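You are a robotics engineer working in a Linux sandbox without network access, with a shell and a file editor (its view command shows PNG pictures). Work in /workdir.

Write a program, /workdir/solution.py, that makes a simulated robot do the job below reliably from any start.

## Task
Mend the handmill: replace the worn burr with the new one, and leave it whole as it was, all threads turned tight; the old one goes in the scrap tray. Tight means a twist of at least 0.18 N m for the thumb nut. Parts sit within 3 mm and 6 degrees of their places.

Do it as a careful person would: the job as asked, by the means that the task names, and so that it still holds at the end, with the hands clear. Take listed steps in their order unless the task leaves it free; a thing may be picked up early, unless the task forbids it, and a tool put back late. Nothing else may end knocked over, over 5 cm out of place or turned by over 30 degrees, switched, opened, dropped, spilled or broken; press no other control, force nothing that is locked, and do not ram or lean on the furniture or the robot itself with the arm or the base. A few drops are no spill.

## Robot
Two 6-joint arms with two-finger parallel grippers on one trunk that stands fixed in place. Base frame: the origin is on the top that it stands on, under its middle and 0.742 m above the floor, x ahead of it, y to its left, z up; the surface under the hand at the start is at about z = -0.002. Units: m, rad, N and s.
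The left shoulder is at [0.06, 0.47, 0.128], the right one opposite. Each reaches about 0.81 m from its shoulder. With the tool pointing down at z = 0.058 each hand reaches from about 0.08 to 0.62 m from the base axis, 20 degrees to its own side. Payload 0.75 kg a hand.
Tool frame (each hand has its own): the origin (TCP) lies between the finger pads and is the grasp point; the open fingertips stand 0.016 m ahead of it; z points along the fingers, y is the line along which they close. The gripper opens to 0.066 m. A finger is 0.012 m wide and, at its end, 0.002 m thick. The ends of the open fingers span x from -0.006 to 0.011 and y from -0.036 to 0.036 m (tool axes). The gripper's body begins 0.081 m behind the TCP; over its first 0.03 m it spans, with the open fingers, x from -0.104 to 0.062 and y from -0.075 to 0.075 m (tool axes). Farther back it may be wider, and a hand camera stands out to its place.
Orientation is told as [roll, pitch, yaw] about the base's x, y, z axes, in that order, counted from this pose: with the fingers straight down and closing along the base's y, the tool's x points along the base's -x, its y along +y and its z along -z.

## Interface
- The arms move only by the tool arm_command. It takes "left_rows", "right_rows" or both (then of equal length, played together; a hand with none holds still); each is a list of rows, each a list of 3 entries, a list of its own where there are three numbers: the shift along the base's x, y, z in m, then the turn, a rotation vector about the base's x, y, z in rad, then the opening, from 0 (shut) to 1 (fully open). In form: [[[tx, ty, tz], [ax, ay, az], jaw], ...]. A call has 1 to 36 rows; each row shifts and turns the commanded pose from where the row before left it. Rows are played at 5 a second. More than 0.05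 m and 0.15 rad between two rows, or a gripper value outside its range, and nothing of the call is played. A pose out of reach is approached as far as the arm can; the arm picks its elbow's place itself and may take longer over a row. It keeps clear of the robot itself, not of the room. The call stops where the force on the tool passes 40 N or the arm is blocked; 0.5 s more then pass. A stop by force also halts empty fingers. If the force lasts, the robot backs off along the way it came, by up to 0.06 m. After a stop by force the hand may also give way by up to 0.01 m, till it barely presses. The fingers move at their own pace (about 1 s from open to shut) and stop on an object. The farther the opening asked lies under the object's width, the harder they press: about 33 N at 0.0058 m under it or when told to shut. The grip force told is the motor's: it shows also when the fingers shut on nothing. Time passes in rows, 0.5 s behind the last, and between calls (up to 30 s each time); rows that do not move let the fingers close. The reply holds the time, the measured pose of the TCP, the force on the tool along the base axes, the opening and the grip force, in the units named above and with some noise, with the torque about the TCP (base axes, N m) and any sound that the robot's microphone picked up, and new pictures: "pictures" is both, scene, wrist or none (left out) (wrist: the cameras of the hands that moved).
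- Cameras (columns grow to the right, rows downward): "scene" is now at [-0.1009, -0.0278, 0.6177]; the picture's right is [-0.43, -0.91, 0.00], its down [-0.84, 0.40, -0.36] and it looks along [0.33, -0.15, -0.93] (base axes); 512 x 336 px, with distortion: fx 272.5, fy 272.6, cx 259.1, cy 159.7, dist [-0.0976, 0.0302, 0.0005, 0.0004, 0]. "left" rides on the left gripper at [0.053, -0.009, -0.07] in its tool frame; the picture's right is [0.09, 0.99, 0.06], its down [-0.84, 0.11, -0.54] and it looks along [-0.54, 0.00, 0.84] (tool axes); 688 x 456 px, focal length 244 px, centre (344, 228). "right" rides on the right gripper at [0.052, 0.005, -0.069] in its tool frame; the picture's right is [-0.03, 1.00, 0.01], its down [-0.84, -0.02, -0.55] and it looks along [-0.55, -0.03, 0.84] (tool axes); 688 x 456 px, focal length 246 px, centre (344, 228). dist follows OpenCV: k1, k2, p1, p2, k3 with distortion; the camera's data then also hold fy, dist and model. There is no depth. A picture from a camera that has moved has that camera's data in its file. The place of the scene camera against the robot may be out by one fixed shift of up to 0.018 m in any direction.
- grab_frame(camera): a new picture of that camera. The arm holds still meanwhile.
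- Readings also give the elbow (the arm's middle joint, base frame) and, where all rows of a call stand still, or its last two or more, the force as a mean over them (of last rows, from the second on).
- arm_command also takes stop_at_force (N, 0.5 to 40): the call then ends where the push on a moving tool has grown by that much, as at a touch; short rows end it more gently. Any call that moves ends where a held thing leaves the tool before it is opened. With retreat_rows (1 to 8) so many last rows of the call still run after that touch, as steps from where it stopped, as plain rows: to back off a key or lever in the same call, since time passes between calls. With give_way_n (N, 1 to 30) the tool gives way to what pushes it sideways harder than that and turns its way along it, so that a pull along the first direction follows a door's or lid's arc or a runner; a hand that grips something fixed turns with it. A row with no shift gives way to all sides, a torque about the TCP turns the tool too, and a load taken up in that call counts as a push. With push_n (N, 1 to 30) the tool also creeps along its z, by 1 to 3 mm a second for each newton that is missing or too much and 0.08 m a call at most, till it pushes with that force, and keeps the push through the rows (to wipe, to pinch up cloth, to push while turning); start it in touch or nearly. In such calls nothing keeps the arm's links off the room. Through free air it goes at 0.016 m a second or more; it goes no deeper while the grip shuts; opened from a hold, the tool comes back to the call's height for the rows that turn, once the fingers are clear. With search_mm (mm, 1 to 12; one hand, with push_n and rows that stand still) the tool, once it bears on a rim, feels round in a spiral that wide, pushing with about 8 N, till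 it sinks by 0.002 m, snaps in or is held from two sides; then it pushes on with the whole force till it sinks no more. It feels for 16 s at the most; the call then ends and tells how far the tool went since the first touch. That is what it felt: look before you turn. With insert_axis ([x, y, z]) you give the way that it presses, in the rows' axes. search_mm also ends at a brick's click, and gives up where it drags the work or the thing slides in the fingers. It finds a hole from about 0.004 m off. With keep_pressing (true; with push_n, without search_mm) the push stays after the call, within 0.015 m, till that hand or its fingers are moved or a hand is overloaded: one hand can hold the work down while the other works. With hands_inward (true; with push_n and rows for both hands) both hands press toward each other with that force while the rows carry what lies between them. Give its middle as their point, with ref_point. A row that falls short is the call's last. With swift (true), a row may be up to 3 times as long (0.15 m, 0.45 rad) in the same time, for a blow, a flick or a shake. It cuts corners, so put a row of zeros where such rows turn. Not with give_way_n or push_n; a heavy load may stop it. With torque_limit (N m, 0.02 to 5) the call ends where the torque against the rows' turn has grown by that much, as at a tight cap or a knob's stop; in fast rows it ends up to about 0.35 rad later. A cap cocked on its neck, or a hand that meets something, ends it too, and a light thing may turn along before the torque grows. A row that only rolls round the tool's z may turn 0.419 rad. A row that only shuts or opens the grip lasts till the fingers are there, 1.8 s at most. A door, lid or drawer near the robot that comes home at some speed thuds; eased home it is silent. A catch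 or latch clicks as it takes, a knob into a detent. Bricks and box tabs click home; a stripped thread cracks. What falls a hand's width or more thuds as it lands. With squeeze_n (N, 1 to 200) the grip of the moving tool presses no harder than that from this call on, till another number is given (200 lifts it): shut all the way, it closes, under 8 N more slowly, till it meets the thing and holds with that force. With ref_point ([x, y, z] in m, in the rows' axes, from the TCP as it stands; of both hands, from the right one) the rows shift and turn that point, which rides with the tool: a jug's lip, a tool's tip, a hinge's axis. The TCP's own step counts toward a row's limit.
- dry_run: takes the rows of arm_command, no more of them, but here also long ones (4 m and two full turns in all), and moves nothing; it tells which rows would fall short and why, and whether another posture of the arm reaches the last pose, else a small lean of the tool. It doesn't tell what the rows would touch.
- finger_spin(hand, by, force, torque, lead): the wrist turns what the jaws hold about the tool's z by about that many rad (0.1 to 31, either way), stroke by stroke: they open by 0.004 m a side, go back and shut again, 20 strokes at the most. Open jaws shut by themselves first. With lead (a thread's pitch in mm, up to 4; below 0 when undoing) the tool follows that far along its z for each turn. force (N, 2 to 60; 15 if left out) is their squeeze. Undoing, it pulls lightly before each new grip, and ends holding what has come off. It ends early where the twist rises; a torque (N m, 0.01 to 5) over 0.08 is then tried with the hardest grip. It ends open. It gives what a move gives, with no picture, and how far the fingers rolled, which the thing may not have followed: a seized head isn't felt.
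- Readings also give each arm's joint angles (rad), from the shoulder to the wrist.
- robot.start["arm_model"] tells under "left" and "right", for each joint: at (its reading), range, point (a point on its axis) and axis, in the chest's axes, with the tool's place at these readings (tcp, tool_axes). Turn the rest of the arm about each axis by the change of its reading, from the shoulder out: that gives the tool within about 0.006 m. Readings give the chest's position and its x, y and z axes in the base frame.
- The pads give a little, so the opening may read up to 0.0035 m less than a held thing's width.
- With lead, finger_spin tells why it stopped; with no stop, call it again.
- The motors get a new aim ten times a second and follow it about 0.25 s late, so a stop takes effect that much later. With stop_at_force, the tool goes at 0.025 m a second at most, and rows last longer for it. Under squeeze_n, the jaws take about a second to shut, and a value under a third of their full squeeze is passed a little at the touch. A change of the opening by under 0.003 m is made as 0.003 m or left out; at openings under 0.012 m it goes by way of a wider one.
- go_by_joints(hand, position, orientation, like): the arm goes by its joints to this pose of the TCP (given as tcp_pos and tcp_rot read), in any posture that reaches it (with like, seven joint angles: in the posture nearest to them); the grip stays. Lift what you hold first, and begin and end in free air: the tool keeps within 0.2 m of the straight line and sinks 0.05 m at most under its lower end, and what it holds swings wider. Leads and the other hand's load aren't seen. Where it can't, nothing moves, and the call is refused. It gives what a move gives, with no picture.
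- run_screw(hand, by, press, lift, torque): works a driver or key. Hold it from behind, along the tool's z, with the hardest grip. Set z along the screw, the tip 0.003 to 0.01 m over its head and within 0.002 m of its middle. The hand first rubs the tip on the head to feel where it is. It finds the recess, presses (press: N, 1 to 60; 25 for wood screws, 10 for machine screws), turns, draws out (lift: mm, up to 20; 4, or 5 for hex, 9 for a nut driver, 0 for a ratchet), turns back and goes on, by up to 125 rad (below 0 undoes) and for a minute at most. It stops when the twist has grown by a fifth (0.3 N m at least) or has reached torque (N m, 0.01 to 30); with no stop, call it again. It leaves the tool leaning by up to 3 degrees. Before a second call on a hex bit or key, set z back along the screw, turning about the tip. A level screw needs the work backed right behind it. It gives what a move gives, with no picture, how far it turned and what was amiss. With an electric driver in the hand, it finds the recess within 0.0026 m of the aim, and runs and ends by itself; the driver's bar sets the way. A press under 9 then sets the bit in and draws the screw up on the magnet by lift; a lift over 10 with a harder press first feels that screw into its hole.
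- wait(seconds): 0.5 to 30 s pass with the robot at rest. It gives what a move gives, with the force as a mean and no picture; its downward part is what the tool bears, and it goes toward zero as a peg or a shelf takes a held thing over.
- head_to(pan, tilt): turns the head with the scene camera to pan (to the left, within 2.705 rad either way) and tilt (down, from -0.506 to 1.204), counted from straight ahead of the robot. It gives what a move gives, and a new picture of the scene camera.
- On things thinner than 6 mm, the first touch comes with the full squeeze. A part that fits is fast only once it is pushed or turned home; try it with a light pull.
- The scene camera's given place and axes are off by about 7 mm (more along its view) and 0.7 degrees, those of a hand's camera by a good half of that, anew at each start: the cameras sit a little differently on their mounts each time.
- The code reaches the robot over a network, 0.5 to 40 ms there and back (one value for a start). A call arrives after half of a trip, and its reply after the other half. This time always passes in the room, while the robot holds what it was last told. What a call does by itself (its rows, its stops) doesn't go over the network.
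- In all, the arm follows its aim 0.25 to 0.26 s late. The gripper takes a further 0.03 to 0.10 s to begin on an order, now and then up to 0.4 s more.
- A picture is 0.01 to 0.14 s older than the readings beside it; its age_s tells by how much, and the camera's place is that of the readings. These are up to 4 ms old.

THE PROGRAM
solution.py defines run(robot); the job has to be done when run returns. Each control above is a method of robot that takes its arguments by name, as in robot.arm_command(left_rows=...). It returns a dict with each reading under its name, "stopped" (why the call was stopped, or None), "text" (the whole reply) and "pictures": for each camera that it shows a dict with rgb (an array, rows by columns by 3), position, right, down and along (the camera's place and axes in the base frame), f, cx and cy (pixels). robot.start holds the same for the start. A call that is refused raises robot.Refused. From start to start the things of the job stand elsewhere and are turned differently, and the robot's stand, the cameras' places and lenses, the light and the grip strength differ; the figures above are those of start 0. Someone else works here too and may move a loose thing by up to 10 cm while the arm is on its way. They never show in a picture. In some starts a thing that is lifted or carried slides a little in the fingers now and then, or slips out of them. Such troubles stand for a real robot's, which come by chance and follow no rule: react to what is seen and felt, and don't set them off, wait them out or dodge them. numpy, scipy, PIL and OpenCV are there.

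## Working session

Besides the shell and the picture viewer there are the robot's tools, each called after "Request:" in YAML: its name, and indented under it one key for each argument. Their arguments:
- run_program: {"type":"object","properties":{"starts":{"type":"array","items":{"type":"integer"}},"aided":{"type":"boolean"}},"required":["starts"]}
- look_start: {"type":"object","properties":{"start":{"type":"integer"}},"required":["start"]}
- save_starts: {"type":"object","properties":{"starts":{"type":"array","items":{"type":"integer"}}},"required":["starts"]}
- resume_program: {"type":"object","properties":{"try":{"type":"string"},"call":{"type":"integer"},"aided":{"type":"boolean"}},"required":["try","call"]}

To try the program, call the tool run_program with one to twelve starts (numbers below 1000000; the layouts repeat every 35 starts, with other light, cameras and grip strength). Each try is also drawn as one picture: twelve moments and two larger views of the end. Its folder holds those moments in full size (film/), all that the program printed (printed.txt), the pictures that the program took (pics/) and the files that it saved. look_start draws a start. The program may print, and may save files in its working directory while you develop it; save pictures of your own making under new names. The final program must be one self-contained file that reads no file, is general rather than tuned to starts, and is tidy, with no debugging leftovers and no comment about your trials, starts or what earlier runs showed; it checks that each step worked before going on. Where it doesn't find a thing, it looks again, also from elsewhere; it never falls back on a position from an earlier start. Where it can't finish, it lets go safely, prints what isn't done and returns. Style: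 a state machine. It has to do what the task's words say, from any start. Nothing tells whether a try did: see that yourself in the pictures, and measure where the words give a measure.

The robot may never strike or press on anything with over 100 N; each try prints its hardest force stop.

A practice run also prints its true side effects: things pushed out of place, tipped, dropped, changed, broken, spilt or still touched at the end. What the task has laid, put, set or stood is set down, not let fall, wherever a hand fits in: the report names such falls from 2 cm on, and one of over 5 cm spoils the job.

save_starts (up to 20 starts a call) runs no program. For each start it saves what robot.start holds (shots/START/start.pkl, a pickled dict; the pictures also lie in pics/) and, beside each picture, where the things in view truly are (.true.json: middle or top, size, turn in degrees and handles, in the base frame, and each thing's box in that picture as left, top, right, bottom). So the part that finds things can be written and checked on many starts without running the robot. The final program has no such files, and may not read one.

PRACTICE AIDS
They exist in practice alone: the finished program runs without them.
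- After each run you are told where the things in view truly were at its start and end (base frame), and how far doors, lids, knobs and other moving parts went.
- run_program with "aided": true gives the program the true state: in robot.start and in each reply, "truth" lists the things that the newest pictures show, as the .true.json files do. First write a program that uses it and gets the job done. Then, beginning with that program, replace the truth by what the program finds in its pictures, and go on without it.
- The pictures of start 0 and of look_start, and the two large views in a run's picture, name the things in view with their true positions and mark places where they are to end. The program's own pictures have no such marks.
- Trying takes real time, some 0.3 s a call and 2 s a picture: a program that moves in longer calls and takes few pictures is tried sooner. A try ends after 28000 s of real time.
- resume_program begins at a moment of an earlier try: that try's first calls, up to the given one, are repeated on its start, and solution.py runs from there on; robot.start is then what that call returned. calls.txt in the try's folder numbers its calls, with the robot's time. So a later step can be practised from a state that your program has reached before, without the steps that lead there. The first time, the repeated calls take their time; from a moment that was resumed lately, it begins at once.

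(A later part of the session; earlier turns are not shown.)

```bash
cd /workdir && sed -n 1,420p src/f_job.py
```

```text
# ---------------------------------------------------------------------------- the job

ASPECTS = ((0, 0.3, 0.25), (0.6, 0.25, 0.21), (-0.6, 0.25, 0.21), (0, 0.7, 0.2), (0, 0.05, 0.2))
TIGHT = 0.18
CRANK_LEAD, CRANK_DROOP = 0.03, 0.11
PITCH = 1.15 * MM / (2 * np.pi)
NUDGES = MM * np.array([(0, 0), (0, 0), (1.8, 0), (-1.8, 0), (0, 1.8), (0, -1.8),
                        (2.5, 2.5), (-2.5, -2.5), (2.5, -2.5), (-2.5, 2.5)])


class Job:
    """The state machine. Each state does one step, checks it, and returns the next state."""

    def __init__(self, robot):
        self.bench = bench = Bench(robot)
        self.pilots = {side: Pilot(bench, arm) for side, arm in bench.arms.items()}
        upper = [bench.nut, bench.crank, bench.hopper, bench.runner]
        self.moves = ([(part, ON_TABLE) for part in upper] + [(bench.worn, IN_TRAY)]
                      + [(part, ON_MILL) for part in [bench.new] + upper[::-1]])
        self.part, self.goal = bench.new, None
        self.grip = None
        self.troubles = self.approaches = self.inspections = 0
        self.mended = False

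    @property
    def pilot(self):
        return self.pilots[self.part.side]

    @property
    def arm(self):
        return self.pilot.arm

    def run(self):
        state = self.survey
        while state:
            try:
                state = state()
            except Trouble as trouble:
                print(f"Trouble: {trouble}.")
                self.troubles += 1
                if isinstance(trouble, Slipped):
                    self.bench.note_lost(self.part)
                    self.arm.load = None
                elif isinstance(trouble, Hindered) and state in (self.approach, self.take):
                    self.pilot.shunned.append(self.at_grip())
                state = self.recover if self.troubles < len(NUDGES) - 1 else self.give_up

    # States

    def survey(self):
        """Finds the mill, the tray and the new burr, and measures both arms against the mill."""
        bench = self.bench
        view = bench.spot_mill()
        spotted = bench.calibration.mill
        bench.map_table(view, spotted)
        for side in ("left", "right"):
            self.take_turn()
            pilot, seen = self.pilots[side], 0
            for aspect in ASPECTS:
                pilot.face_mill(*aspect)
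                seen += bench.first_look(pilot.arm)
            if seen < 3:
                raise Trouble(f"the {side} camera does not make out the mill")
        bench.map_table(view, spotted)
        self.take_turn()
        bench.map_table(bench.scene(), bench.calibration.mill)
        self.locate()
        bench.table.seen &= ~bench.table.near(bench.new.pose, 0.04)
        return self.choose

    def choose(self):
        """Turns to the next move."""
        if not self.moves:
            return self.inspect
        self.part, self.goal = self.moves[0]
        self.troubles = self.approaches = 0
        self.take_turn(self.part.home)
        return self.seek if self.part is self.bench.crank and self.over_spindle() else self.approach

    def seek(self):
        """Looks for a part that may have moved: first on the mill, if it was there last."""
        bench, part, views = self.bench, self.part, []
        for aspect in ASPECTS[:3] if self.over_spindle(0.2) and (self.height() > 60 or self.troubles > 1) else ():
            self.take_turn(part.home)
            self.pilot.face_mill(*aspect)
            views.append(self.look())
            if bench.find_on_spindle(part, views[-1]):
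                if part is bench.crank:
                    bench.runner.pose = turn(z=heading(part.pose))
                return self.approach
        self.locate(bench.find_lodged(part, views) if views else NO_FIT)
        if part.place == LODGED and bench.crank.place == ON_MILL:
            later = self.moves[2:] if self.goal == ON_TABLE else [(bench.crank, ON_MILL), (part, ON_MILL)]
            self.moves = [(bench.crank, ON_TABLE), (part, ON_TABLE), *later]
            return self.choose
        return self.approach

    def approach(self):
        """Brings the open fingers over the part and sees that it is still there."""
        bench, part = self.bench, self.part
        self.approaches += 1
        if self.approaches > 14:
            return self.give_up
        self.choose_grip()
        self.arm.open(part.hold.opening)
        self.pilot.travel(self.at_grip(self.hover()))
        view = self.look()
        if not (bench.measure(part, view, 0.008) or part.place == ON_TABLE and bench.measure(part, view, 0.024)):
            if not part.landmark:
                bench.note_lost(part)
            raise Trouble(f"the {part.name} is not where it was")
        if (part is bench.new or part is bench.nut and part.missed) and part.place == ON_TABLE and not part.tipped:
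            pose = bench.turned_over(part, view)
            if pose is not None:
                part.pose, part.tipped = pose, np.pi
                return self.approach
        return self.take

    def take(self):
        """Closes the fingers on the part."""
        bench, arm, part = self.bench, self.arm, self.part
        arm.settle(self.at_grip(self.hover() - 0.012), 2 * MM, 4 * MM)
        arm.glide(self.at_grip(0.008))
        if not bench.measure(part, self.look()):
            raise Trouble(f"the {part.name} is not between the fingers")
        if part is bench.nut and part.place == ON_MILL:
            return {ON_MILL: self.screw_down, SLACK: self.slacken, ON_TABLE: self.unscrew}[self.goal]
        if part.hold.tips[2] < 0 and part.place != ON_MILL:
            arm.touch_down(self.at_grip(0.009))
        else:
            arm.settle(self.at_grip())
        self.squeeze()
        self.hold()
        return self.align if part is bench.crank and bench.nut.place == ON_MILL else self.lift

    def unscrew(self):
        """Undoes the nut stroke by stroke, until it follows a light pull."""
        bench, arm, nut = self.bench, self.arm, self.part
        angle = self.stroke(undoing=True)[1]
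        for count in range(int(90 / angle)):
            self.regrip_nut(look=count % 3 == 2)
            arm.screw(bench.calibration.mill, angle, angle * PITCH)
            nut.pose = shift(z=angle * PITCH) @ nut.pose
            if arm.pull():
                bench.note(nut, ON_MILL, arm.pose() @ inverse(self.grip))
                self.hold()
                return self.lift
            arm.open(nut.hold.opening)
            arm.roll(angle)
        raise Trouble("the thumb nut does not come off")

    def lift(self):
        """Draws the part straight up, off the spindle if it is on it."""
        rise, lag = 0.04, 0.03
        if self.over_spindle():
            rise = (SPINDLE_TOP + 20 - self.height()) * self.bench.unit
            lag = 0.008 + 0.15 * rise
        goal = shift(z=rise) @ self.arm.pose()
        self.arm.glide(goal, learn=False)
        if self.arm.pose()[2, 3] < goal[2, 3] - lag:
            self.arm.glide(self.arm.pose(), learn=False)
            raise Trouble(f"the {self.part.name} does not come up")
        self.arm.settle(goal, 6 * MM, 6 * MM)
        self.see_load()
        if self.part.astray or self.goal == ON_TABLE:
            return self.park
        return self.scrap if self.goal == IN_TRAY else self.mount

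    def park(self):
        """Sets the part down on a bare place of the table, more upright if it had tipped over."""
        view = self.bench.scene()
        view.blockers = self.bench.solids()
        self.set_down(self.pilot.plan_parking(self.part, TableMap(view, self.bench.level)))
        return self.release

    def scrap(self):
        """Sets the worn burr down in the middle of the tray."""
        middle = shift(*self.locate_tray()[:2, 3], self.bench.level + 0.004)
        tools = [middle @ way @ inverse(self.part.pose) for way in circle(24)]
        self.set_down(self.pilot.easiest(tools) @ self.part.pose)
        return self.release

    def mount(self):
        """Threads the part on the spindle and feels it down to its seat."""
        bench, arm, part = self.bench, self.arm, self.part
        way = self.pilot.seating(part, inverse(part.pose), bench.columns())[1]
        if part is bench.nut:
            way = turn(z=heading(self.stroke(undoing=False)[0] @ part.pose))
        if part is bench.crank:
            way = turn(z=wrap(heading(bench.runner.pose), np.pi / 2))

        def tool(height, nudge=(0, 0)):
            return shift(*nudge) @ bench.on_spindle(height) @ way @ inverse(part.pose)

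        self.pilot.travel(tool(SPINDLE_TOP + 20))
        for gate in part.gates:
            for nudge in NUDGES:
                arm.settle(tool(gate + 10), 1.5 * MM, 3 * MM)
                self.see_load()
                arm.settle(tool(gate + 4, nudge), 0.8 * MM, 3 * MM)
                if part is bench.nut:
                    arm.glide(tool(gate - 7, NUDGES[self.troubles]), 0.003, learn=False)
                    return self.start_thread
                arm.glide(tool(gate - 12, nudge), 0.003, learn=False)
                if self.height() > gate - 5:
                    arm.wiggle(tool(gate - 12, nudge))
                if self.height() < gate - 4.5:
                    break
                arm.glide(shift(z=0.008) @ arm.pose(), learn=False)
            else:
                raise Trouble(f"the {part.name} does not go on")
        if self.height() > part.seat + 1.5:
            arm.wiggle(tool(part.seat - 5))
        return self.align if part is bench.crank else self.release

    def align(self):
        """Turns the crank to point the way it did, less what the nut will drag it along."""
        for _ in range(3):
            askew = heading(inverse(self.bench.calibration.mill) @ self.bench.pose(self.part)) - CRANK_LEAD
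            if abs(askew) > 0.01:
                self.arm.screw(self.bench.calibration.mill, -askew, step=0.05)
        return self.release if self.bench.nut.place == ON_MILL else self.ease

    def ease(self):
        """Lowers the crank's heavy end until its hub wedges on the shaft, lest it topple when let go."""
        shoulder = self.bench.pose(self.part) @ shift(x=11.7 * self.bench.unit) @ turn(x=-np.pi / 2)
        self.arm.screw(shoulder, CRANK_DROOP + shoulder[2, 0], step=0.02)
        self.see_load()
        if self.height() > self.part.seat + 4:
            raise Trouble("the crank does not sit on the shaft")
        return self.release

    def start_thread(self):
        """Gives the nut its first turn, and pulls lightly to feel that the thread has taken."""
        arm, angle = self.arm, self.stroke(undoing=False)[1]
        arm.screw(self.bench.calibration.mill, -angle, -angle * PITCH, torque_limit=0.2)
        height = self.height()
        if arm.pull():
            raise Trouble("the thumb nut has not caught its thread")
        arm.open(self.part.hold.opening)
        self.bench.note(self.part, ON_MILL, self.bench.on_spindle(height))
        arm.roll(-angle)
        return self.screw_down

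    def screw_down(self):
        """Runs the nut down stroke by stroke until it bears on the crank."""
        arm, nut = self.arm, self.part
        self.grip, angle = self.stroke(undoing=False)
        for count in range(int(90 / angle)):
            self.regrip_nut(look=count % 3 == 0)
            start = arm.joints()[5]
            bears = arm.screw(self.bench.calibration.mill, -angle, -angle * PITCH, torque_limit=0.1)
            turned = start - arm.joints()[5]
            nut.pose = shift(z=-turned * PITCH) @ nut.pose
            arm.open(nut.hold.opening)
            arm.roll(-turned)
            if bears and self.height() < nut.seat + 3:
                return self.tighten
        raise Trouble("the thumb nut does not come to bear")

    def tighten(self):
        """Turns the nut on in small steps until its twist is well over what is asked."""
        def twist():
            self.arm.screw(self.bench.calibration.mill, -0.025)
            return self.arm.twist()

        friction = np.median([twist() for _ in range(7)])
        self.regrip_nut(look=True)
        twists, most = [0, 0], 0
        while most < 1.75 * TIGHT and len(twists) < 38:
            twists.append(twist() - friction)
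            most = max(most, np.mean(twists[-3:]))
        if most < 1.35 * TIGHT:
            raise Trouble("the thumb nut is not tight yet")
        print(f"The thumb nut took a twist of {most:.2f} N m.")
        return self.release

    def slacken(self):
        """Backs the nut off by a quarter turn, which frees the crank."""
        self.regrip_nut(look=False)
        self.arm.screw(self.bench.calibration.mill, np.pi / 2, np.pi / 2 * PITCH)
        self.goal = ON_MILL
        return self.release

    def release(self):
        """Lets go of the part and lifts the fingers over it."""
        arm, part = self.arm, self.part
        arm.glide(arm.pose(), learn=False)
        self.bench.note(part, LOST if part.astray else self.goal, self.bench.pose(part))
        if part.astray:
            self.back_off()
            return self.seek
        arm.open(part.hold.opening)
        arm.glide(shift(z=self.hover()) @ arm.pose())
        return self.check

    def check(self):
        """Sees that the part stays where it belongs."""
        bench, part = self.bench, self.part
        if not bench.measure(part, self.look(), 0.008):
            bench.note_lost(part)
            raise Trouble(f"the {part.name} did not stay where it was put")
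        if part.place == ON_MILL and not self.seated(part):
            raise Trouble(f"the {part.name} is not on its seat")
        if part.place == IN_TRAY and apart(self.locate_tray(), part.pose) > 0.028:
            raise Trouble(f"the {part.name} is not in the scrap tray")
        self.moves.pop(0)
        return self.choose

    def inspect(self):
        """Looks the whole mill over. If the crank has turned along with the nut, it is set right again."""
        nut, crank = self.bench.nut, self.bench.crank
        self.part = crank
        self.seek()
        self.inspections += 1
        self.mended = crank.place == ON_MILL and self.seated(crank)
        if self.mended and abs(heading(crank.pose)) < 0.05 or self.inspections == 3:
            return self.finish
        self.moves = [(nut, SLACK), (crank, ON_MILL), (nut, ON_MILL)]
        return self.choose

    def recover(self):
        """Gets the hand clear and takes the move up again."""
        if self.goal is None:
            return self.survey
        if self.arm.load:
            return self.lift
        self.back_off()
        if not self.moves:
            return self.inspect
        return self.seek if self.part.place == LOST else self.approach

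    def give_up(self):
        """Sets down what the hand holds, and lets go."""
        self.goal = ON_TABLE
        with suppress(Trouble):
            if self.arm.load:
                self.lift()
                self.park()
                self.release()
        with suppress(Trouble):
            if self.arm.load:
                self.arm.touch_down(self.arm.pose(), 0.3)
        with suppress(Trouble):
            self.back_off()
        return self.finish

    def finish(self):
        """Draws both hands back and tells how things stand."""
        for pilot in self.pilots.values():
            with suppress(Trouble):
                pilot.rest()
        for part, goal in self.moves:
            print(f"Not done: putting the {part.name} {goal}; it is {part.place}.")
        if not self.moves:
            print("The handmill is mended." if self.mended else "Not done: making the crank point the way it did.")

    # Steps that the states share

    def take_turn(self, side=None):
        """Gives the part to the hand on that side, and draws back any other."""
        self.part.side = side or self.part.side
        for pilot in self.pilots.values():
            if pilot.arm.side != side:
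                pilot.rest()

    def choose_grip(self):
        """The usual grip if that will do; else any, of either hand, that can set the part down anew."""
        part = self.part
        if part is self.bench.nut and part.place == ON_MILL:
            self.grip = self.stroke(undoing=self.goal != ON_MILL)[0]
            return
        choices = [] if part.tipped else [(part.home, part.holds[:1])]
        if part.place != ON_MILL:
            choices += [(side, part.holds[1:]) for side in sorted(self.pilots, key=lambda side: side != part.home)]
        best = Plan(np.inf, None, None, None)
        for side, holds in choices:
            if best.strain > 100:
                plans = [self.pilots[side].plan_grip(part, hold) for hold in holds]
                best = min(best, *plans, key=lambda plan: plan.strain)
        if best.grip is None:
            if part.place != ON_MILL:
                self.bench.note_lost(part)
            raise Trouble(f"there is no way to grip the {part.name}")
        self.grip, part.hold = best.grip, best.hold
        self.take_turn(best.side)

    def back_off(self):
        self.arm.open(self.part.hold.opening)
        with suppress(Trouble):
            self.arm.glide(self.arm.pose() @ shift(z=-0.03), learn=False)

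    def look(self):
        """A view from the hand, set right by the mill unless the refitted hopper covers that."""
        bench = self.bench
        view = bench.hand_view(self.arm)
        if self.over_spindle() and (bench.hopper.landmark or bench.hopper.place != ON_MILL):
            bench.sight_mill(self.arm, view, bench.calibration.mill)
        return view

    def guesses(self):
        """Places to look for the part: where it was, what has changed or resembles it, and round the mill."""
        bench, part = self.bench, self.part
        if self.goal:
            yield from [bench.middle(part)[:2]] * (not self.over_spindle(0.07))
            self.take_turn()
            view = bench.scene()
            view.blockers = bench.solids(part)
            yield from islice(TableMap(view, bench.level + 0.01).changes(bench.table), 3)
        for head in HEAD_POSES[:1] if self.goal else HEAD_POSES:
            self.take_turn()
            for fit in bench.candidates(part, bench.scene(head), (0.2, 0), (0.24, 0.42))[:2]:
                yield fit.pose[:2, 3]
        for way in circle(5):
            yield apply(bench.calibration.mill @ way, [0, 0.12, 0])[:2]
        yield from np.array([(0.1, 0.27), (0.28, 0.3), (0.1, -0.27), (0.33, -0.3)])

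    def locate(self, best=NO_FIT):
        """Looks for the part on the table, with the hand that is nearer to each place, until it is sure."""
        bench, part, guesses = self.bench, self.part, self.guesses()
```

```bash
cd /workdir && sed -n 420,521p src/f_job.py; cat src/b_parts.py
```

```text
        bench, part, guesses = self.bench, self.part, self.guesses()
        while best.quality < SURE + 0.1 and (guess := next(guesses, None)) is not None:
            self.take_turn(min(self.pilots, key=lambda side: norm(self.pilots[side].chain.points[0, :2] - guess)
                               - 0.1 * (side == part.home)))
            with suppress(Trouble):
                self.pilot.face_table(*guess)
                best = ranked([best, bench.find_on_table(part, bench.hand_view(self.arm), guess)])[0]
        if best.quality < SURE - 0.05:
            raise Trouble(f"the {part.name} is not to be seen")
        bench.note_found(part, best.pose)

    def locate_tray(self):
        """Looks at the tray from the hand: where it was last, else where the scene camera finds it."""
        bench = self.bench
        for head in (None, *HEAD_POSES):
            if bench.find_tray(bench.scene(head)) if head else bench.tray is not None:
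                self.pilot.face_table(*bench.tray[:2, 3])
                if bench.find_tray(bench.hand_view(self.arm)):
                    return bench.tray
        raise Trouble("the scrap tray is not to be seen")

    def hover(self):
        """The rise from the grip that takes the fingertips well over the part."""
        pose = self.bench.pose(self.part)
        tips = apply(pose @ self.grip, FINGERTIPS)
        return 0.02 + max(top - tips[2] for x, y, radius, top in self.bench.footprint(self.part, pose)
                          if norm(tips[:2] - [x, y]) < radius + 0.025)

    def at_grip(self, rise=0.0):
        """The tool's pose so far over its grip: straight over it, or drawn back if the part is astray."""
        pose = self.bench.pose(self.part)
        tool = pose @ self.grip
        if self.part.astray:
            return tool @ shift(z=-rise)
        return frame((upright(pose) @ self.grip)[:3, :3], tool[:3, 3] + [0, 0, rise])

    def height(self):
        """The height of the part's foot, in the mill's mm."""
        return (self.bench.pose(self.part)[2, 3] - self.bench.level) / self.bench.unit

    def over_spindle(self, within=0.025):
        return apart(self.bench.pose(self.part), self.bench.calibration.mill) < within

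    def seated(self, part):
        bench = self.bench
        askew = wrap(heading(part.pose), 2 * np.pi / part.ways) if part in (bench.new, bench.crank) else 0
        clamped = part is bench.crank and bench.nut.place == ON_MILL
        off, droop = (3.6 * MM, 0.17) if part is bench.crank else (2.8 * MM, 0.07)
        return abs(askew) < 0.085 and (clamped or norm(part.pose[:3, 3]) < off and lean(part.pose) < droop)

    def squeeze(self):
        self.arm.shut()
        slack = self.part.hold.width * self.bench.unit - self.arm.gap()
        if not -1.5 * MM < slack < 4.5 * MM or self.arm.gap() < 0.3 * MM:
            raise Trouble(f"the fingers missed the {self.part.name}")

    def hold(self):
        """Notes the part as held, in the middle between the pads."""
        part = self.part
        self.bench.note(part, IN_HAND, self.bench.pose(part))
        part.pose = shift(y=-(part.pose @ self.grip)[1, 3]) @ part.pose
        part.landmark, self.arm.load = False, part

    def see_load(self):
        """Measures how the part sits in the fingers. If it has slid far, its hold is no longer the usual one."""
        part, view = self.part, self.look()
        any(self.bench.measure(part, view, reach) for reach in (0.005, 0.015, 0.045))
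        slide = offset(part.pose @ self.grip @ shift(*FINGERTIPS), shift(*FINGERTIPS))
        if abs(slide[1]) > 0.4 or norm(slide[3:]) > 9 * MM:
            part.hold, self.grip = replace(part.hold), inverse(part.pose)
            raise Trouble(f"the {part.name} has slid in the fingers")

    def set_down(self, pose):
        """Lowers the part at a pose until what is under it holds the hand back."""
        arm, part = self.arm, self.part
        self.pilot.travel(shift(z=0.03) @ pose @ inverse(part.pose))
        self.see_load()
        arm.touch_down(shift(z=0.01) @ pose @ inverse(part.pose))

    def stroke(self, undoing):
        """The grip on the nut from which the wrist has the longest free turn, and that turn."""
        bench, pilot = self.bench, self.pilot
        seat, columns = bench.on_spindle(bench.nut.seat), bench.columns(bench.nut, bench.crank)
        angles = pilot.chain.bearing(seat[:3, 3]) - heading(seat) + span(2.8, 0.1)
        grips = [pilot.grip(bench.nut.hold, turn(z=angle)) for angle in angles]
        barred = [-1, *np.flatnonzero([pilot.strain(seat @ grip, columns) == np.inf for grip in grips]), len(grips)]
        first, last = max(zip(np.add(barred, 1), np.subtract(barred[1:], 1)), key=lambda run: run[1] - run[0])
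        if last - first < 10:
            raise Trouble("there is no room to turn the thumb nut")
        return grips[first if undoing else last], angles[last] - angles[first]

    def regrip_nut(self, look):
        nut = self.part
        if look:
            self.bench.measure(nut, self.look())
        nut.pose = shift(z=np.clip(nut.pose[2, 3], 0, (SPINDLE_TOP - nut.seat) * self.bench.unit))
        self.arm.settle(self.at_grip())
        self.squeeze()


def run(robot):
    Job(robot).run()
# ---------------------------------------------------------------------------- the mill

SPINDLE_TOP, HOPPER_TOP = 183.0, 84.2
MILL_BASE = placed(
    Board(oblong(75.1, 68.2, 0), oblong(75.1, 68.2, 8.3)),
    Block(square(53.6, 8.3), square(53.6, 62.0)),
    Board(square(58.8, 61.2), square(58.8, 63.6)),
    Turned((46.5, 63.6), (46.5, 67.2), (44.5, 69.5), (30.1, 69.5), (30.1, 73.3), (27, 76.5), (0, 76.5),
           faint=(2, 5)),
    Block(square(7.3, 76.5), square(7.3, 81.3)),
    Block(square(7.3, 81.3), square(6.1, 85.0)),
    Turned((3.8, 85.0), (3.8, 182.0), (2.8, SPINDLE_TOP), (0, SPINDLE_TOP), faint=(0, 1)))
BURR = placed(
    Turned((0, 0), (27.1, 0), (27.1, 12.4), (9, 12.4), faint=(3,)),
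    Hole(square(8.1, 0), square(8.1, 12.4)))
RUNNER = placed(
    Turned((0, 0), (27.2, 0), (27.2, 8.0), (11.7, 13.0), (11.7, 72.5), (0, 72.5)),
    Block(square(6.8, 72.5), square(6.8, 82.2)),
    Block(square(6.8, 82.2), square(5.4, 84.1)),
    Turned((4.6, 84.1)))
HOPPER = placed(
    Turned((30.7, 0), (34.9, 0), (34.9, 34.6), (22.8, 44.3), (22.8, 52.9), (45.4, 69.7), (45.4, HOPPER_TOP),
           (42.4, HOPPER_TOP), (42.4, 71.8), (19.2, 54.1), (0, 44.0)))
CRANK = (placed(Turned((0, 0), (14.5, 0), (14.5, 12.5), (8, 12.5), (8, 0), faint=(3, 4)),
                Hole(square(7.1, 0), square(7.1, 12.5)))
         + placed(Board(oblong(41, 6.7, 0), oblong(41, 6.7, 4.7)), x=50.5)
         + placed(Turned((5.7, 4.7), (5.7, 11.2), (10.5, 16.8), (11.9, 32.2), (10.8, 41.1), (0, 44.5),
                         faint=(1, 3)), x=82.9))
NUT = placed(Turned((0, 0), (4.1, 0), (9.5, 0), (9.5, 5.3), (14.5, 5.3), (14.5, 14.3), (13.7, 15.5), (4.1, 15.5),
                    (0, 15.5)))

ON_MILL, SLACK, IN_HAND, ON_TABLE = "on the mill", "slack on its thread", "in a hand", "on the table"
IN_TRAY, LODGED, LOST = "in the scrap tray", "lodged beside the spindle", "not found"


@dataclass
class Hold:
    """A way to grip a part, from several sides round an upright line through it. Lengths are in mm."""
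    width: float              # what lies between the pads
    tips: tuple               # where the middle of the fingertips goes, from the foot of the line
    tilts: list               # how far the fingers may point forward from the line, rad
    sides: tuple = circle(24)
    x: float = 0.0            # where the line is
    beyond: float = 0.0       # how much farther the tips go, the way the fingers point
    play: float = 17.0        # how much wider the fingers are opened

    @property
    def opening(self):
        return min(self.width + self.play, 66) * MM


@dataclass(eq=False)
class Part:
    """A loose part of the mill. Lengths are in the mm of its pieces."""
    name: str
    home: str                 # the side of the hand that takes it off the mill and puts it back
    pieces: list
    bulk: tuple               # upright columns that it fills: x, radius and top
    ways: int                 # how many ways round it fits
    seat: float               # height of its foot on the mill
    gates: tuple              # heights of its foot where it has to slip over something
    rests: tuple              # the turns about its x at which it can come to rest, rad
    holds: tuple              # the usual way to grip it, then others for when it has strayed
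    nooks: tuple = ()         # where on the mill it can lodge: radius and height of its middle, most slant
    landmark: bool = False    # it still sits exactly as the maker put it
    missed: tuple = ()        # the places where it has been dropped or looked for in vain
    tipped: float = 0.0       # the one of its rests in which it was seen last
    hold: Hold = None         # the one of its holds that is in use
    side: str = "right"       # the side of the hand that works on it now
    place: str = ON_MILL
    pose: np.ndarray = field(default_factory=frame)    # against its seat, the tool or the room

    def __post_init__(self):
        self.hold = self.holds[0]

    @property
    def astray(self):
        """It has to be set down anew before its usual hold will do."""
        return self.hold is not self.holds[0]


def make_parts():
    burr = dict(pieces=BURR, bulk=((0, 27, 12.4),), ways=4, seat=76.5, gates=(SPINDLE_TOP, 85), rests=(0, np.pi / 2),
                nooks=((33, 82, 0.3), (43, 78, 0.3), (53, 73, 0.3)),
                holds=(Hold(54.2, (3.5, 0, 5.8), [0.68]), Hold(54.2, (0, 0, 6.2), span(2.4, 0.2), beyond=5)))
    return (Part("thumb nut", "left", NUT, bulk=((0, 14.4, 15.5),), ways=12,
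                 seat=174.1, gates=(SPINDLE_TOP,), rests=(0, np.pi / 2, np.pi), nooks=((23, 143, 3),),
                 holds=(Hold(28.8, (-1.5, 0, 4.5), [0.0]),
                        Hold(28.8, (0, 0, 9.6), span(3.12, 0.12), circle(12), beyond=5.5, play=11))),
            Part("crank", "left", CRANK, bulk=((0, 14.5, 12.5), (40, 14.5, 5), (83, 12, 44.5)), ways=1,
                 seat=161.7, gates=(SPINDLE_TOP, 173), rests=(0, 1.4, -1.4),
                 holds=(Hold(13.4, (0, 0, -2), [0.2], circle(2), x=27),
                        Hold(23.4, (0, 0, 27), span(1.5, 0.15), circle(12), x=82.9, beyond=8),
                        Hold(29.0, (0, 0, 6.2), span(0.9, 0.15), circle(2), beyond=6))),
            Part("hopper", "left", HOPPER, bulk=((0, 45.4, HOPPER_TOP),), ways=12,
                 seat=69.5, gates=(SPINDLE_TOP, 98, 78), rests=(0, 1.42, np.pi), landmark=True,
                 holds=(Hold(3.0, (0, 44, 74), [0.35], circle(24)[1::2]),
                        Hold(4.0, (0, 44, 80), span(0.9, 0.15), beyond=7),
                        Hold(4.2, (0, 32.8, 6), [2.3, 2.45, -2.3, -2.45], beyond=10))),
            Part("runner", "right", RUNNER, bulk=((0, 27, 13), (0, 12, 84.1)), ways=4,
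                 seat=88.9, gates=(SPINDLE_TOP, 97), rests=(0, 1.82), landmark=True,
                 holds=(Hold(23.0, (4, 0, 44), [0.5]), Hold(23.0, (0, 0, 42), span(1.8, 0.15), beyond=9))),
            Part("worn burr", "right", landmark=True, **burr),
            Part("new burr", "right", place=LOST, **burr))


class Trouble(Exception):
    """A step did not work out."""


class Slipped(Trouble):
    """The part is no longer in the fingers."""


class Hindered(Trouble):
    """An arm cannot get where it is to go."""
```

```bash
cd /workdir && cat src/e_bench.py
```

```text
# ---------------------------------------------------------------------------- the bench

Column = namedtuple("Column", "x y radius top")
POLE = Column(0, 0, 0.026, 0.7)
SHOULDERS = np.array([[0.06, 0.47], [0.06, -0.47]])
HEAD_POSES = ((0.0, 1.12), (-0.6, 1.15), (0.6, 1.15))
SURE = 0.5


class Bench:
    """What is known of the things on the table, and the looks that keep it up to date."""

    def __init__(self, robot):
        self.link, self.calibration = Link(robot), Calibration()
        self.arms = {side: Arm(self.link, side, self.calibration) for side in ("left", "right")}
        self.parts = make_parts()
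        self.nut, self.crank, self.hopper, self.runner, self.worn, self.new = self.parts
        self.table = self.tray = None
        self.bystanders = []
        self.scene_error = frame()

    @property
    def unit(self):
        return self.calibration.unit

    @property
    def level(self):
        return self.calibration.mill[2, 3]

    def on_spindle(self, height):
        return self.calibration.mill @ shift(z=height * self.unit)

    def holder(self, part):
        if part.place == ON_MILL:
            return self.on_spindle(part.seat)
        return self.arms[part.side].pose() if part.place == IN_HAND else frame()

    def pose(self, part):
        return self.holder(part) @ part.pose

    def middle(self, part, pose=None):
        x, _, top = part.bulk[-1]
        return apply(self.pose(part) if pose is None else pose, np.array([x, 0, top]) * self.unit / 2)

    def sunk(self, part, pose):
        """Whether a pose lies too far under the part's seat to be true."""
        return pose[2, 3] < self.on_spindle(part.seat)[2, 3] - 0.007

    def note(self, part, place, pose):
        part.place = place
        part.pose = inverse(self.holder(part)) @ pose

    def note_lost(self, part):
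        part.missed += (self.middle(part),)
        self.note(part, LOST, self.pose(part))

    def note_found(self, part, pose):
        lodged = self.middle(part, pose)[2] > self.level + 0.06
        part.tipped = lean(pose) if lodged else min(part.rests, key=lambda rest: abs(rest - lean(pose)))
        self.note(part, LODGED if lodged else ON_TABLE, self.as_before(part, pose))

    def as_before(self, part, pose):
        """Of the poses in which an upright hopper or runner looks the same, the nearest to its last heading."""
        if part.tipped or part not in (self.hopper, self.runner):
            return pose
        back = heading(self.pose(part)) - heading(pose)
        return pose @ turn(z=back - wrap(back, np.pi / 2) * (part is self.runner))

    def body(self, part):
        return Body(part.pieces, self.unit)

    def mill_body(self, parts=()):
        return Body(MILL_BASE + [(piece, at + [0, 0, part.seat]) for part in parts for piece, at in part.pieces],
                    self.unit)

    def others(self, *parts):
        return [part for part in self.parts if part.place != LOST and part not in parts]

    def solids(self, *without, mill=True):
        """All that may block a camera's sight, as (body, pose) pairs."""
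        return ([(self.body(part), self.pose(part)) for part in self.others(*without)]
                + [(fingers(arm.gap()), arm.pose()) for arm in self.arms.values()]
                + [(self.mill_body(), self.calibration.mill)] * mill)

    def resting(self, part, axes):
        """The pose in which a part, turned like that, lies on a floor with its middle over the origin."""
        points = apply(axes, self.body(part).edges(np.zeros(3))[0])
        low, high = points.min(0), points.max(0)
        return shift(*-(low + high)[:2] / 2, -low[2]) @ axes if lean(axes) > 0.01 else frame()

    def footprint(self, part, pose):
        """A part as upright columns."""
        slope = np.sin(lean(pose))
        return [Column(*middle[:2], radius, middle[2] + slope * radius)
                for x, radius, top in np.array(part.bulk) * self.unit
                for middle in apply(pose, [(x, 0, top), (x, 0, top / 2), (x, 0, 0)][:3 if lean(pose) > 0.2 else 1])]

    def columns(self, *without):
        """All that a hand has to keep clear of, but for the robot's pole."""
        def column(pose, x, y, radius, top):
            x, y, top = apply(pose, np.array([x, y, top]) * self.unit)
            return Column(x, y, radius * self.unit, top)

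        mill = self.calibration.mill
        found = [Column(0, 0, 0.058, 0.07),
                 column(mill, 0, 0, 4, SPINDLE_TOP), column(mill, 0, 0, 58, 65), column(mill, 0, 0, 72, 9)]
        for x, y in SHOULDERS:
            found += [Column(x, y, 0.07, 0.2), Column(x, y, 0.12, 0.08)]
        for x, y in product((1, -1), repeat=2):
            found += [column(mill, 40 * x, 40 * y, 25, 64), column(mill, 55 * x, 48 * y, 26, 9)]
        for part in self.others(*without):
            if part is self.hopper and self.nut.place == LODGED:
                found += [column(self.pose(part), x, y, 1.5, top) for x, y, top in ring(44, HOPPER_TOP)[:, :3]]
            elif part.place != IN_HAND:
                found += self.footprint(part, self.pose(part))
        if self.tray is not None:
            found += [Column(*apply(self.tray, [0.029 * i, 0.024 * j, 0])[:2], 0.002, self.level + 0.022)
                      for i, j in product(range(-2, 3), repeat=2) if 2 in (abs(i), abs(j))]
        return np.array(found + self.bystanders)

    # The scene camera

    def scene(self, head=HEAD_POSES[0]):
        picture = self.link.call("head_to", pan=head[0], tilt=head[1])["pictures"]["scene"]
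        return View(picture, self.scene_error @ camera_pose(picture))

    def spot_mill(self):
        """Finds the mill roughly, and returns the view that shows it."""
        for head in HEAD_POSES:
            view = self.scene(head)
            fit = view.search(self.mill_body(self.others()), np.array([0.22, 0, 0]), (0.2, 0.36), 1)[0]
            if fit.quality > 0.38:
                self.calibration.start_at(upright(fit.pose))
                return view
        raise Trouble("the mill is not to be seen")

    def map_table(self, view, spotted):
        """Sets the scene camera right by the mill, and notes the tray and what else stands there."""
        body, mill = self.mill_body(self.others()), self.calibration.mill
        rough = shift(*spotted[:3, 3]) @ turn(z=heading(mill))
        sight, aside = (rough - view.pose)[:3, 3], span(0.006, 0.002)
        poses = np.concatenate([variations(shift(*sight * share) @ rough, view.pose, 0, 0, 0, aside, aside, 0)
                                for share in span(0.12, 0.01)])
        seen = view.fit(body, rough, rough, [0.015] * 3 + [0.03] * 3, poses).pose
        error = shift(*(mill - seen)[:3, 3])
        self.scene_error, view.pose, view.blockers = error @ self.scene_error, error @ view.pose, self.solids()
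        self.table = table = TableMap(view, self.level + 0.01)
        strange = table.seen & ~table.bare & ~table.near(mill, 0.115)
        if self.find_tray(view):
            strange &= ~table.near(self.tray, 0.09)
        depths = table.depth(table.without_specks(strange, 41 * self.unit))
        self.bystanders = []
        for (x, y, _), depth in zip(table.points[::4, ::4].reshape(-1, 3), depths[::4, ::4].flat):
            if depth:
                flat = x < 0.06 or norm(SHOULDERS - [x, y], axis=1).min() < 0.19
                top = 0.012 if flat else min(0.15 + 1.4 * depth, 0.29)
                self.bystanders.append(Column(x, y, 0.004, self.level + top))

    def find_tray(self, view):
        view.blockers = self.solids()
        pose = TableMap(view, self.level + 0.018).tray()
        if pose is not None:
            self.tray = pose
        return pose is not None

    def candidates(self, part, view, middle, half, rests=(0,)):
        """Fits of a part that may lie anywhere in a field on the table, the likeliest first."""
        view.blockers = self.solids(part)
        middle = np.array([*middle, self.level])
        fits = [fit._replace(quality=fit.quality - self.doubt(part, view, fit.pose)) for rest in rests
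                for fit in view.search(self.body(part), middle, half, part.ways, self.resting(part, turn(x=rest)))
                if fit is not NO_FIT]
        return ranked(fit for fit in fits if fit.quality > 0.2)

    def doubt(self, part, view, pose):
        """How much speaks against a fit: other things there, the colour of the other burr, a look that
        was in vain, or edges that match by chance, as those of the mill do and any on the flat."""
        middle, flat = self.middle(part, pose), abs(pose[2, 2])
        mill = Column(*self.calibration.mill[:2, 3], 0.065, 0)
        taken = ([POLE, mill, *(column._replace(radius=0.012) for column in self.bystanders if column.top > 0.1)]
                 + [column._replace(radius=column.radius + 0.004)
                    for other in self.others(part) for column in self.footprint(other, self.pose(other))])
        red, green, _ = np.median(view.colours(apply(pose, ring(19, 12)[:, :3] * self.unit)), axis=0)
        return (sum(norm(middle[:2] - [x, y]) < radius for x, y, radius, _ in taken)
                + (part.pieces is BURR and (red > 1.35 * green) != (part is self.worn))
                + 0.1 * sum(norm(middle - place) < 0.025 for place in part.missed[1:])
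                + 0.1 * flat + 0.15 * (1 - flat) * (norm(middle[:2] - mill[:2]) < 0.1))

    def turned_over(self, part, view):
        """The pose of a nut or new burr that was thought upright but lies on its head, else None."""
        pose, nudges = self.pose(part), span(0.0075, 0.00125)
        other = pose @ shift(z=part.bulk[0][2] * self.unit) @ turn(x=np.pi)
        if part is self.new:
            return None if self.toothed(view, pose) else other
        fits = [view.fit(self.body(part), near, near, [0.02] * 3 + [0.005] * 3,
                         variations(near, near, 0, 0, 0, nudges, nudges, nudges)) for near in (pose, other)]
        return fits[1].pose if fits[1].quality > fits[0].quality - 0.16 else None

    def toothed(self, view, pose):
        """Whether ridges run outward on the upper face of a burr."""
        rows = np.vstack([ring(radius, 12.4) for radius in (16, 18, 20, 22)]) * self.unit
        pixels, ahead = (view.project(apply(pose, rows[:, :3] + step * rows[:, 3:])) for step in (0, 1))
        trust = view.match(pixels, (ahead - pixels) / norm(ahead - pixels, axis=1)[:, None], 3)[1]
        return np.mean(trust > 0.4) > 0.15

    # The cameras on the hands

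    def hand_view(self, arm):
        picture = self.link.picture(arm.side)
        if arm.camera is None:
            arm.place_camera(picture)
        if arm.camera is None:
            raise Trouble(f"the {arm.side} camera does not show its fingers")
        return View(picture, arm.pose() @ arm.camera)

    def sight_mill(self, arm, view, near):
        """Corrects the arm's readings, if the view shows the mill near that pose."""
        landmarks = [part for part in self.parts if part.landmark]
        view.blockers = self.solids(*landmarks, mill=False)
        poses = variations(near, view.pose, 0, 0, 0, *[span(0.005, 0.00125)] * 3)
        fit = view.fit(self.mill_body(landmarks), near, shift(*arm.pose()[:3, 3]), [0.015] * 3 + [0.003] * 3, poses)
        if fit.quality > SURE:
            self.calibration.add(arm, inverse(fit.pose) @ view.pose, fit.weight)
            view.pose = arm.pose() @ arm.camera
        return fit.quality > SURE

    def first_look(self, arm):
        """Seeks the whole mill widely: first its hopper, then the rest about that."""
        view = self.hand_view(arm)
        view.blockers = self.solids(*self.parts, mill=False)
        near, aside = self.pose(self.hopper), span(0.045, 0.002)
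        hopper = view.fit(self.body(self.hopper), near, near, [0.04] * 3 + [0.03] * 3,
                          variations(near, view.pose, 0, 0, 0, aside, aside, span(0.045, 0.005)), tries=5)
        if hopper.pose is None:
            return False
        rim, tilts = upright(hopper.pose @ shift(z=HOPPER_TOP * self.unit)), span(0.12, 0.015)
        fits = []
        for quarter in range(4):
            near = rim @ turn(z=quarter * np.pi / 2) @ shift(z=-(self.hopper.seat + HOPPER_TOP) * self.unit)
            fits.append(view.fit(self.mill_body(self.others()), near, rim, [0.1] * 3 + [0.01] * 3,
                                 variations(near, rim, tilts, tilts, span(0.18, 0.03), 0, 0, 0)))
        seen = ranked(fits)[0].pose
        if not self.calibration.sightings:
            quarters = round(heading(inverse(self.calibration.mill) @ seen) / (np.pi / 2))
            self.calibration.start_at(self.calibration.mill @ turn(z=quarters * np.pi / 2))
        return abs(heading(inverse(self.calibration.mill) @ seen)) < 0.5 and self.sight_mill(arm, view, seen)

    def find_on_spindle(self, part, view):
        """Seeks a part on or just over its seat, turned any way. True if it is there."""
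        view.blockers = self.solids(part)
        body, seat = self.body(part), self.on_spindle(part.seat)
        poses = ranked(view.best(body, seat @ turn(z=yaw) @ turn(y=droop), 0, 0, span(0.2, 0.02), 0, 0, span(0.013, MM))
                       for yaw in span(np.pi / part.ways + 0.2, 0.4) for droop in (0, 0.05, 0.1))
        fit = ranked(view.refine(body, pose, pose, seat, [0.03, 0.03, 0.1, 0.0003, 0.0003, 0.003])
                     for pose, _, _ in poses[:4])[0]
        there = fit.quality > SURE and not self.sunk(part, fit.pose)
        if there:
            part.tipped = 0
            self.note(part, ON_MILL, self.as_before(part, fit.pose))
        return there

    def find_lodged(self, part, views):
        """The best fit in several views of a part that has fallen on the mill and slants toward the spindle
        or away."""
        body, nudges, places, fits = self.body(part), span(0.005, 0.0025), [], [NO_FIT]
        for view in views:
            view.blockers = self.solids(part)
        for (radius, height, most), way in product(part.nooks, circle(24)):
            middle = self.on_spindle(height) @ way @ shift(x=radius * self.unit)
            for slant in span(most, 0.3):
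                near = middle @ turn(y=slant) @ shift(*-self.middle(part, frame()))
                poses = variations(near, middle, 0, 0, 0, nudges, nudges, nudges)
                scores = sum(view.scores(body, near, poses) for view in views)
                places.append(Fit(poses[scores.argmax()], scores.max(), None))
        for pose, _, _ in ranked(places)[:12]:
            each = ranked(view.refine(body, pose, pose, pose, [0.06] * 3 + [0.002] * 3, (3, 2, 2, 1.5))
                          for view in views)
            fits.append(each[0]._replace(quality=np.mean([fit.quality for fit in each]) + 0.15))
        return ranked(fits)[0]

    def find_on_table(self, part, view, middle):
        """The best fit of a part that rests in any way near a place on the table."""
        best = NO_FIT
        for half, rests in (0.12, part.rests[:1]), (0, part.rests[1:]), (0.06, part.rests[1:]):
< truncated lines 285-328 >
... -1, 1, 1], [0.058, 0, -0.085, 0.028], [-0.078, 0, -0.118, 0.028],
                      [0, 0, -0.14, 0.045], [0, 0, -0.2, 0.045]])


def clearances(tool, balls, columns):
    """How far each ball that rides on the tool is from the nearest of some upright columns."""
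    middles = apply(tool, balls[:, :3])[:, None]
    x, y, radius, top = np.array(columns).T
    aside, above = np.hypot(middles[..., 0] - x, middles[..., 1] - y) - radius, middles[..., 2] - top
    distance = np.where(np.minimum(aside, above) > 0, np.hypot(aside, above), np.maximum(aside, above))
    return distance.min(1) - balls[:, 3]


def vantage(target, tilt, distance):
    """The tool pose from which the camera, facing along the target's x, sees it below the fingers."""
    seen_at = np.array([0.052, 0, -0.07]) + distance * np.array([-0.4, 0, 0.92])
    return target @ turn(y=-tilt) @ frame(DOWN) @ shift(*-seen_at)


class Pilot:
    """Chooses poses that suit an arm, and takes it there clear of everything."""

    def __init__(self, bench, arm):
        self.bench, self.arm, self.chain = bench, arm, arm.chain
        self.shunned = []

    def strain(self, tool, columns, lift=0.04, gap=Arm.FULL_GAP):
        """How awkward a tool pose is from which the arm must also rise; infinite if impossible."""
        balls = hand_balls(gap)
        tips = balls[:, 2] > 0
        heights = apply(tool, balls[:, :3])[:, 2] - balls[:, 3] - self.bench.level
        room = np.min([clearances(tool, balls, columns), clearances(tool, balls, [POLE]) - 0.018,
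                       np.where(balls[:, 2] > -0.05, np.inf, heights)], axis=0)
        q = self.arm.posture(tool) if np.all(room > -0.006 * tips) else None
        if not self.chain.allows(q, 0.03) or self.arm.posture(shift(z=lift) @ tool, q) is None:
            return np.inf
        folded = 0.16 - norm((apply(tool, [0, 0, -0.2]) - self.chain.points[0])[:2])
        failed = [12 * np.exp(-norm(offset(tool, other) / np.repeat([0.4, 0.06], 3)) ** 2) for other in self.shunned]
        return norm([q[3] / 0.7, q[5] / 2.5, *np.maximum(0.03 - room, 0) / 0.012, max(folded, 0) / 0.025,
                     max(0.2 - self.chain.slack(q), 0) / 0.05, min(room.min(), 0) / MM, *failed]) ** 2

    def easiest(self, *choices):
        """The easiest tool pose of several lists, of which the earlier are preferred."""
        columns = self.bench.columns()
        strain, tool = min(((self.strain(tool, columns, 0.02) + 3 * rank, tool)
                            for rank, tools in enumerate(choices) for tool in tools), key=lambda pair: pair[0])
        if strain == np.inf:
            raise Trouble(f"the {self.arm.side} hand has no room there")
        return tool

    def face_mill(self, swing, tilt, distance):
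        """Goes to look at the mill, from about that far round as seen from the shoulder."""
        middle = shift(*self.bench.on_spindle(140)[:3, 3])
        bearing = self.chain.bearing(middle[:3, 3])
        self.travel(self.easiest(*([vantage(middle @ turn(z=bearing + swing + side * aside), tilt + more, distance)
                                    for side in (1, -1) for more in (0, aside / 2)] for aside in (0, 0.3, 0.6, 0.9))))

    def face_table(self, x, y):
        """Goes to look down at a place on the table, past what the hand holds."""
        target = shift(x, y, self.bench.level + 0.01)
        beyond, distances = (0.07, (0.25, 0.32)) if self.arm.load else (0.0, (0.2, 0.25, 0.32))
        self.travel(self.easiest(*([vantage(target @ way @ shift(x=beyond), 0.1, distance) for way in circle(12)]
                                   for distance in distances)))

    def grip(self, hold, side, tilt=None):
        """The tool's pose, in a part's frame, to grip it from one side."""
        line, tips = (shift(*np.array(place) * self.bench.unit) for place in ((hold.x, 0, 0), hold.tips))
        tilt = hold.tilts[0] if tilt is None else tilt
        return line @ side @ tips @ turn(y=-tilt) @ frame(DOWN) @ shift(*[0, 0, hold.beyond * MM] - FINGERTIPS)

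    def seating(self, part, grip, columns):
        """The strain of putting the part on the mill with a grip, and the best way round for it."""
        seat, lift = self.bench.on_spindle(part.seat), (SPINDLE_TOP + 25 - part.seat) * self.bench.unit
        ways = circle(part.ways)
        strains = [self.strain(seat @ way @ grip, columns, lift, part.holds[0].opening)
                   + 5 * (index > 0 and part is not self.bench.new) for index, way in enumerate(ways)]
        return min(strains), ways[np.argmin(strains)]

    def righting(self, part, grip):
        """How a grip lets a stray part be laid down: on its next rest toward upright, or so nearly
        that it settles there. Failing that as it lay, but handy for a better grip, which is told too."""
        side = turn(z=np.arctan2(-grip[0, 1], grip[1, 1]))
        forward, _, up = (inverse(side) @ grip)[:3, 2]
        tilt, way, goal = np.arctan2(forward, -up), np.sign(forward), np.pi / 2 * (abs(part.tipped) > 2)
        if not part.tipped and abs(tilt) < 1.2:
            return Righting(50 * (abs(tilt) - 0.6) ** 2 * (self.arm.side != part.home), frame(), [])
        for short in 0, 0.1, 0.2, 0.3:
            rest = self.bench.resting(part, turn(y=way * (goal + short)) @ inverse(side))
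            body = hand_balls()[hand_balls()[:, 2] < -0.05]
            if abs(tilt) < goal + short + 0.95 and np.all(apply(rest @ grip, body[:, :3])[:, 2] > body[:, 3] + 0.006):
                return Righting(30 * short, rest, [self.grip(part.holds[1], side, way * (goal - 0.7))] if goal else [])
        lying = abs(part.tipped) or part.rests[1]
        return Righting(100, self.bench.resting(part, turn(y=way * lying) @ inverse(side)),
                        [self.grip(part.holds[1], side, way * (lying - 0.7))])

    def plan_grip(self, part, hold):
        """The grip of a kind that is easiest, both where the part is and where it goes next."""
        columns, pose, gap = self.bench.columns(part), self.bench.pose(part), hold.opening
        pose, usual = pose if part.tipped else upright(pose), hold is part.holds[0]
        lift = (SPINDLE_TOP + 25 - part.seat) * self.bench.unit if part.place == ON_MILL else 0.04
        floor = apply(pose, self.bench.body(part).edges(np.zeros(3))[0])[:, 2].min()
        least, best = np.inf, None
        for side, tilt in product(hold.sides, hold.tilts):
            tool = pose @ self.grip(hold, side, tilt)
            askew = abs(tool[2, 1]) * gap / 2
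            tips = apply(tool, FINGERTIPS)[2] - askew - 0.005 * abs(tool[2, 0])
            sunk = 0 if usual else max(floor + MM - tips, 0)
            tool = shift(z=sunk) @ tool
            grip = inverse(pose) @ tool
            strain = norm([askew / 0.0025, sunk / 0.003, (part.place == LODGED) * norm(tool[:2, 2]) / 0.07]) ** 2
            strain += self.strain(tool, columns, lift, gap) if strain < min(least, 25) else np.inf
            if strain < least and usual:
                strain += 2 * self.seating(part, grip, columns)[0]
            elif strain < least:
                strain += self.righting(part, grip).strain + self.strain(tool @ shift(z=-0.05), columns, 0.08, gap) / 2
            if strain < least:
                least, best = strain, grip
        return Plan(least, self.arm.side, hold, best)

    def plan_parking(self, part, table):
        """A pose on the bare table for the part in the hand that leaves room for the larger ones to come."""
        bench, grip = self.bench, inverse(part.pose)
        points, depths = table.points[::2, ::2], table.depth(table.bare)[::2, ::2]
        depths = np.minimum(depths, points[..., 0] + 0.025)
        for later in bench.hopper, bench.runner, bench.crank:
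            if later.place == ON_MILL and later.home == part.side and bench.worn.place == ON_MILL:
                pose = self.best_place(later, frame(), self.grip(later.hold, frame()), [], points, depths)
                for x, y, radius, _ in bench.footprint(later, pose):
                    depths = np.minimum(depths, norm(points[..., :2] - [x, y], axis=2) - radius)
        _, rest, next_grips = self.righting(part, grip)
        if part is bench.crank and part.astray and part.side == part.home and lean(rest) < 0.5:
            usual = [self.grip(part.holds[0], side) for side in circle(2)]
            next_grips = [grip for grip in usual if self.seating(part, grip, bench.columns())[0] < np.inf]
        return self.best_place(part, rest, grip, next_grips, points, depths)

    def remoteness(self, part, places):
        """How ill each place suits a part: far from the hands that need it, or in the way of the burrs."""
        bench, mill = self.bench, self.bench.calibration.mill
        shoulders = [bench.arms[side].chain.points[0, :2] for side in {self.arm.side, part.home}]
        reach = 0.42 if self.arm.side == part.home else 0.58
        costs = ((norm(places - (mill[:2, 3] + np.mean(shoulders, axis=0)) / 2, axis=2) / 0.2) ** 2
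                 + sum((np.maximum(norm(places - shoulder, axis=2) - reach, 0) / 0.025) ** 2 for shoulder in shoulders)
                 + (np.maximum(0.12 - places[..., 0], 0) / 0.06) ** 2)
        if self.arm.side == part.home == bench.new.home:
            for pose in mill, bench.pose(bench.new), frame(), mill if bench.tray is None else bench.tray:
                costs += (np.maximum(0.19 - norm(places - pose[:2, 3], axis=2), 0) / 0.025) ** 2
        return np.where(abs(places[..., 1]) > 0.37, np.inf, costs)

    def stretch(self, point, columns):
        """The strain of reaching out to a point on the table."""
        place = shift(*point + [0, 0, 0.02]) @ turn(z=self.chain.bearing(point))
        return min(self.strain(place @ turn(y=-tilt) @ frame(DOWN), columns, 0.1) for tilt in (0.35, 0.7))

    def best_place(self, part, rest, grip, next_grips, points, depths):
        """The pose for a part that best suits its grip and one of the next, on a grid of points each
        so far from all else."""
        def misfit(margin):
            return np.where(margin < 0.01, np.inf, np.maximum((0.032 - margin) / 0.008, (margin - 0.032) / 0.04) ** 2)

        bench, places = self.bench, points[..., :2]
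        columns, costs, owner = bench.columns(), self.remoteness(part, places), Pilot(bench, bench.arms[part.home])
        hopes = costs + misfit(np.minimum(depths - bench.footprint(part, frame())[0].radius, 0.032))
        best, least = None, 80
        for index in zip(*np.unravel_index(np.argsort(hopes, axis=None), hopes.shape)):
            if hopes[index] > least - 0.5:
                break
            if owner.arm is not self.arm:
                costs[index] += owner.stretch(points[index], columns)
            for way in circle(18):
                pose = shift(*points[index]) @ way @ rest
                margin = min(depths[abs(places[:, 0, 0] - x).argmin(), abs(places[0, :, 1] - y).argmin()] - radius
                             for x, y, radius, _ in bench.footprint(part, pose))
                cost = costs[index] + misfit(margin)
                if cost < least:
                    cost += self.strain(pose @ grip, columns, 0.1, part.hold.opening)
                if cost < least and next_grips:
                    cost += min(30, *(self.strain(pose @ one, columns, 0.1, part.hold.opening) for one in next_grips))
                if cost < least:
                    best, least = pose, cost
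        if best is None:
            raise Trouble(f"there is no room to set the {part.name} down")
        return best

    def sweep(self, start, end, balls):
        """An eased path between two postures that swings out round the robot's pole."""
        whole = np.array([self.chain.forward(q)[1] @ (end - start) for q in np.linspace(start, end, 5)])
        count = int(max(norm(whole[:, 3:], axis=1).max() / 0.02, norm(whole[:, :3], axis=1).max() / 0.075)) + 3
        path = start + np.sin(np.linspace(0, np.pi / 2, count))[:, None] ** 2 * (end - start)

        def room(q):
            return clearances(self.chain.forward(q)[0], balls, [POLE]).min()

        least = min(0.045, room(start), room(end)) - MM
        for q in path:
            while room(q) < least:
                q[0] -= 0.005
        return path

    def balls(self):
        part = self.arm.load
        if part is None:
            return hand_balls(self.arm.gap())
        points = apply(part.pose, self.bench.body(part).edges(np.array([0.1, 0, -1]))[0][::7])
        return np.vstack([hand_balls(self.arm.gap()), np.c_[points, np.zeros(len(points))]])

    def raised(self, tool, q, height):
        """A pose and posture brought up toward a height: straight, or about the shoulder of a stretched arm."""
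        choices = [shift(z=height - tool[2, 3]) @ tool]
        shoulder = shift(*self.chain.points[1]) @ turn(z=self.chain.bearing(tool[:3, 3]))
        if apart(tool, shoulder) > 0.48:
            choices.append(shoulder @ turn(y=-0.03) @ inverse(shoulder) @ tool)
        for pose in choices if height > tool[2, 3] else ():
            posture = self.arm.posture(pose, q)
            if posture is not None:
                return pose, posture
        return tool, q

    def travel(self, goal):
        """Goes up as far as needed, across, and down to the goal."""
        arm, columns, balls = self.arm, self.bench.columns(), self.balls()
        start = arm.pose()
        ends, postures = [start, goal], [arm.joints(), arm.posture(goal)]
        if postures[1] is None:
            raise Hindered(f"the {arm.side} arm cannot reach there")
        best, most = None, 0.002
        for height in np.arange(min(start[2, 3], goal[2, 3]), 0.4, 0.015):
            ends, postures = zip(*[self.raised(end, q, height) for end, q in zip(ends, postures)])
            path = self.sweep(*postures, balls)
            errors = np.linspace(*[arm.calibration.error(arm.stance(q)) for q in postures], len(path))
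            room = min(clearances(moved(self.chain.forward(q)[0], error), balls, columns).min()
                       for q, error in zip(path, errors))
            if room > most + MM:
                best, most = (*ends, path), room
            if room > 0.025:
                break
        if best is None:
            raise Hindered(f"the {arm.side} arm finds no clear way")
        first, last, path = best
        if first is not start:
            arm.glide(first, 0.015)
        arm.drive(path)
        if last is not goal:
            cramped = norm(goal[:2, 3] - self.chain.points[0, :2]) < 0.18
            arm.glide(goal, 0.005 if cramped else 0.015)

    def rest(self):
        """Draws the hand up beside its shoulder, out of the other's way and the camera's."""
        x, y, _ = self.chain.points[0]
        goal = shift(x, y, 0.35) @ turn(z=-0.5 * np.sign(y)) @ shift(x=0.19) @ frame(DOWN)
        if norm(offset(goal, self.arm.pose())[3:]) > 0.04:
            self.travel(goal)
```

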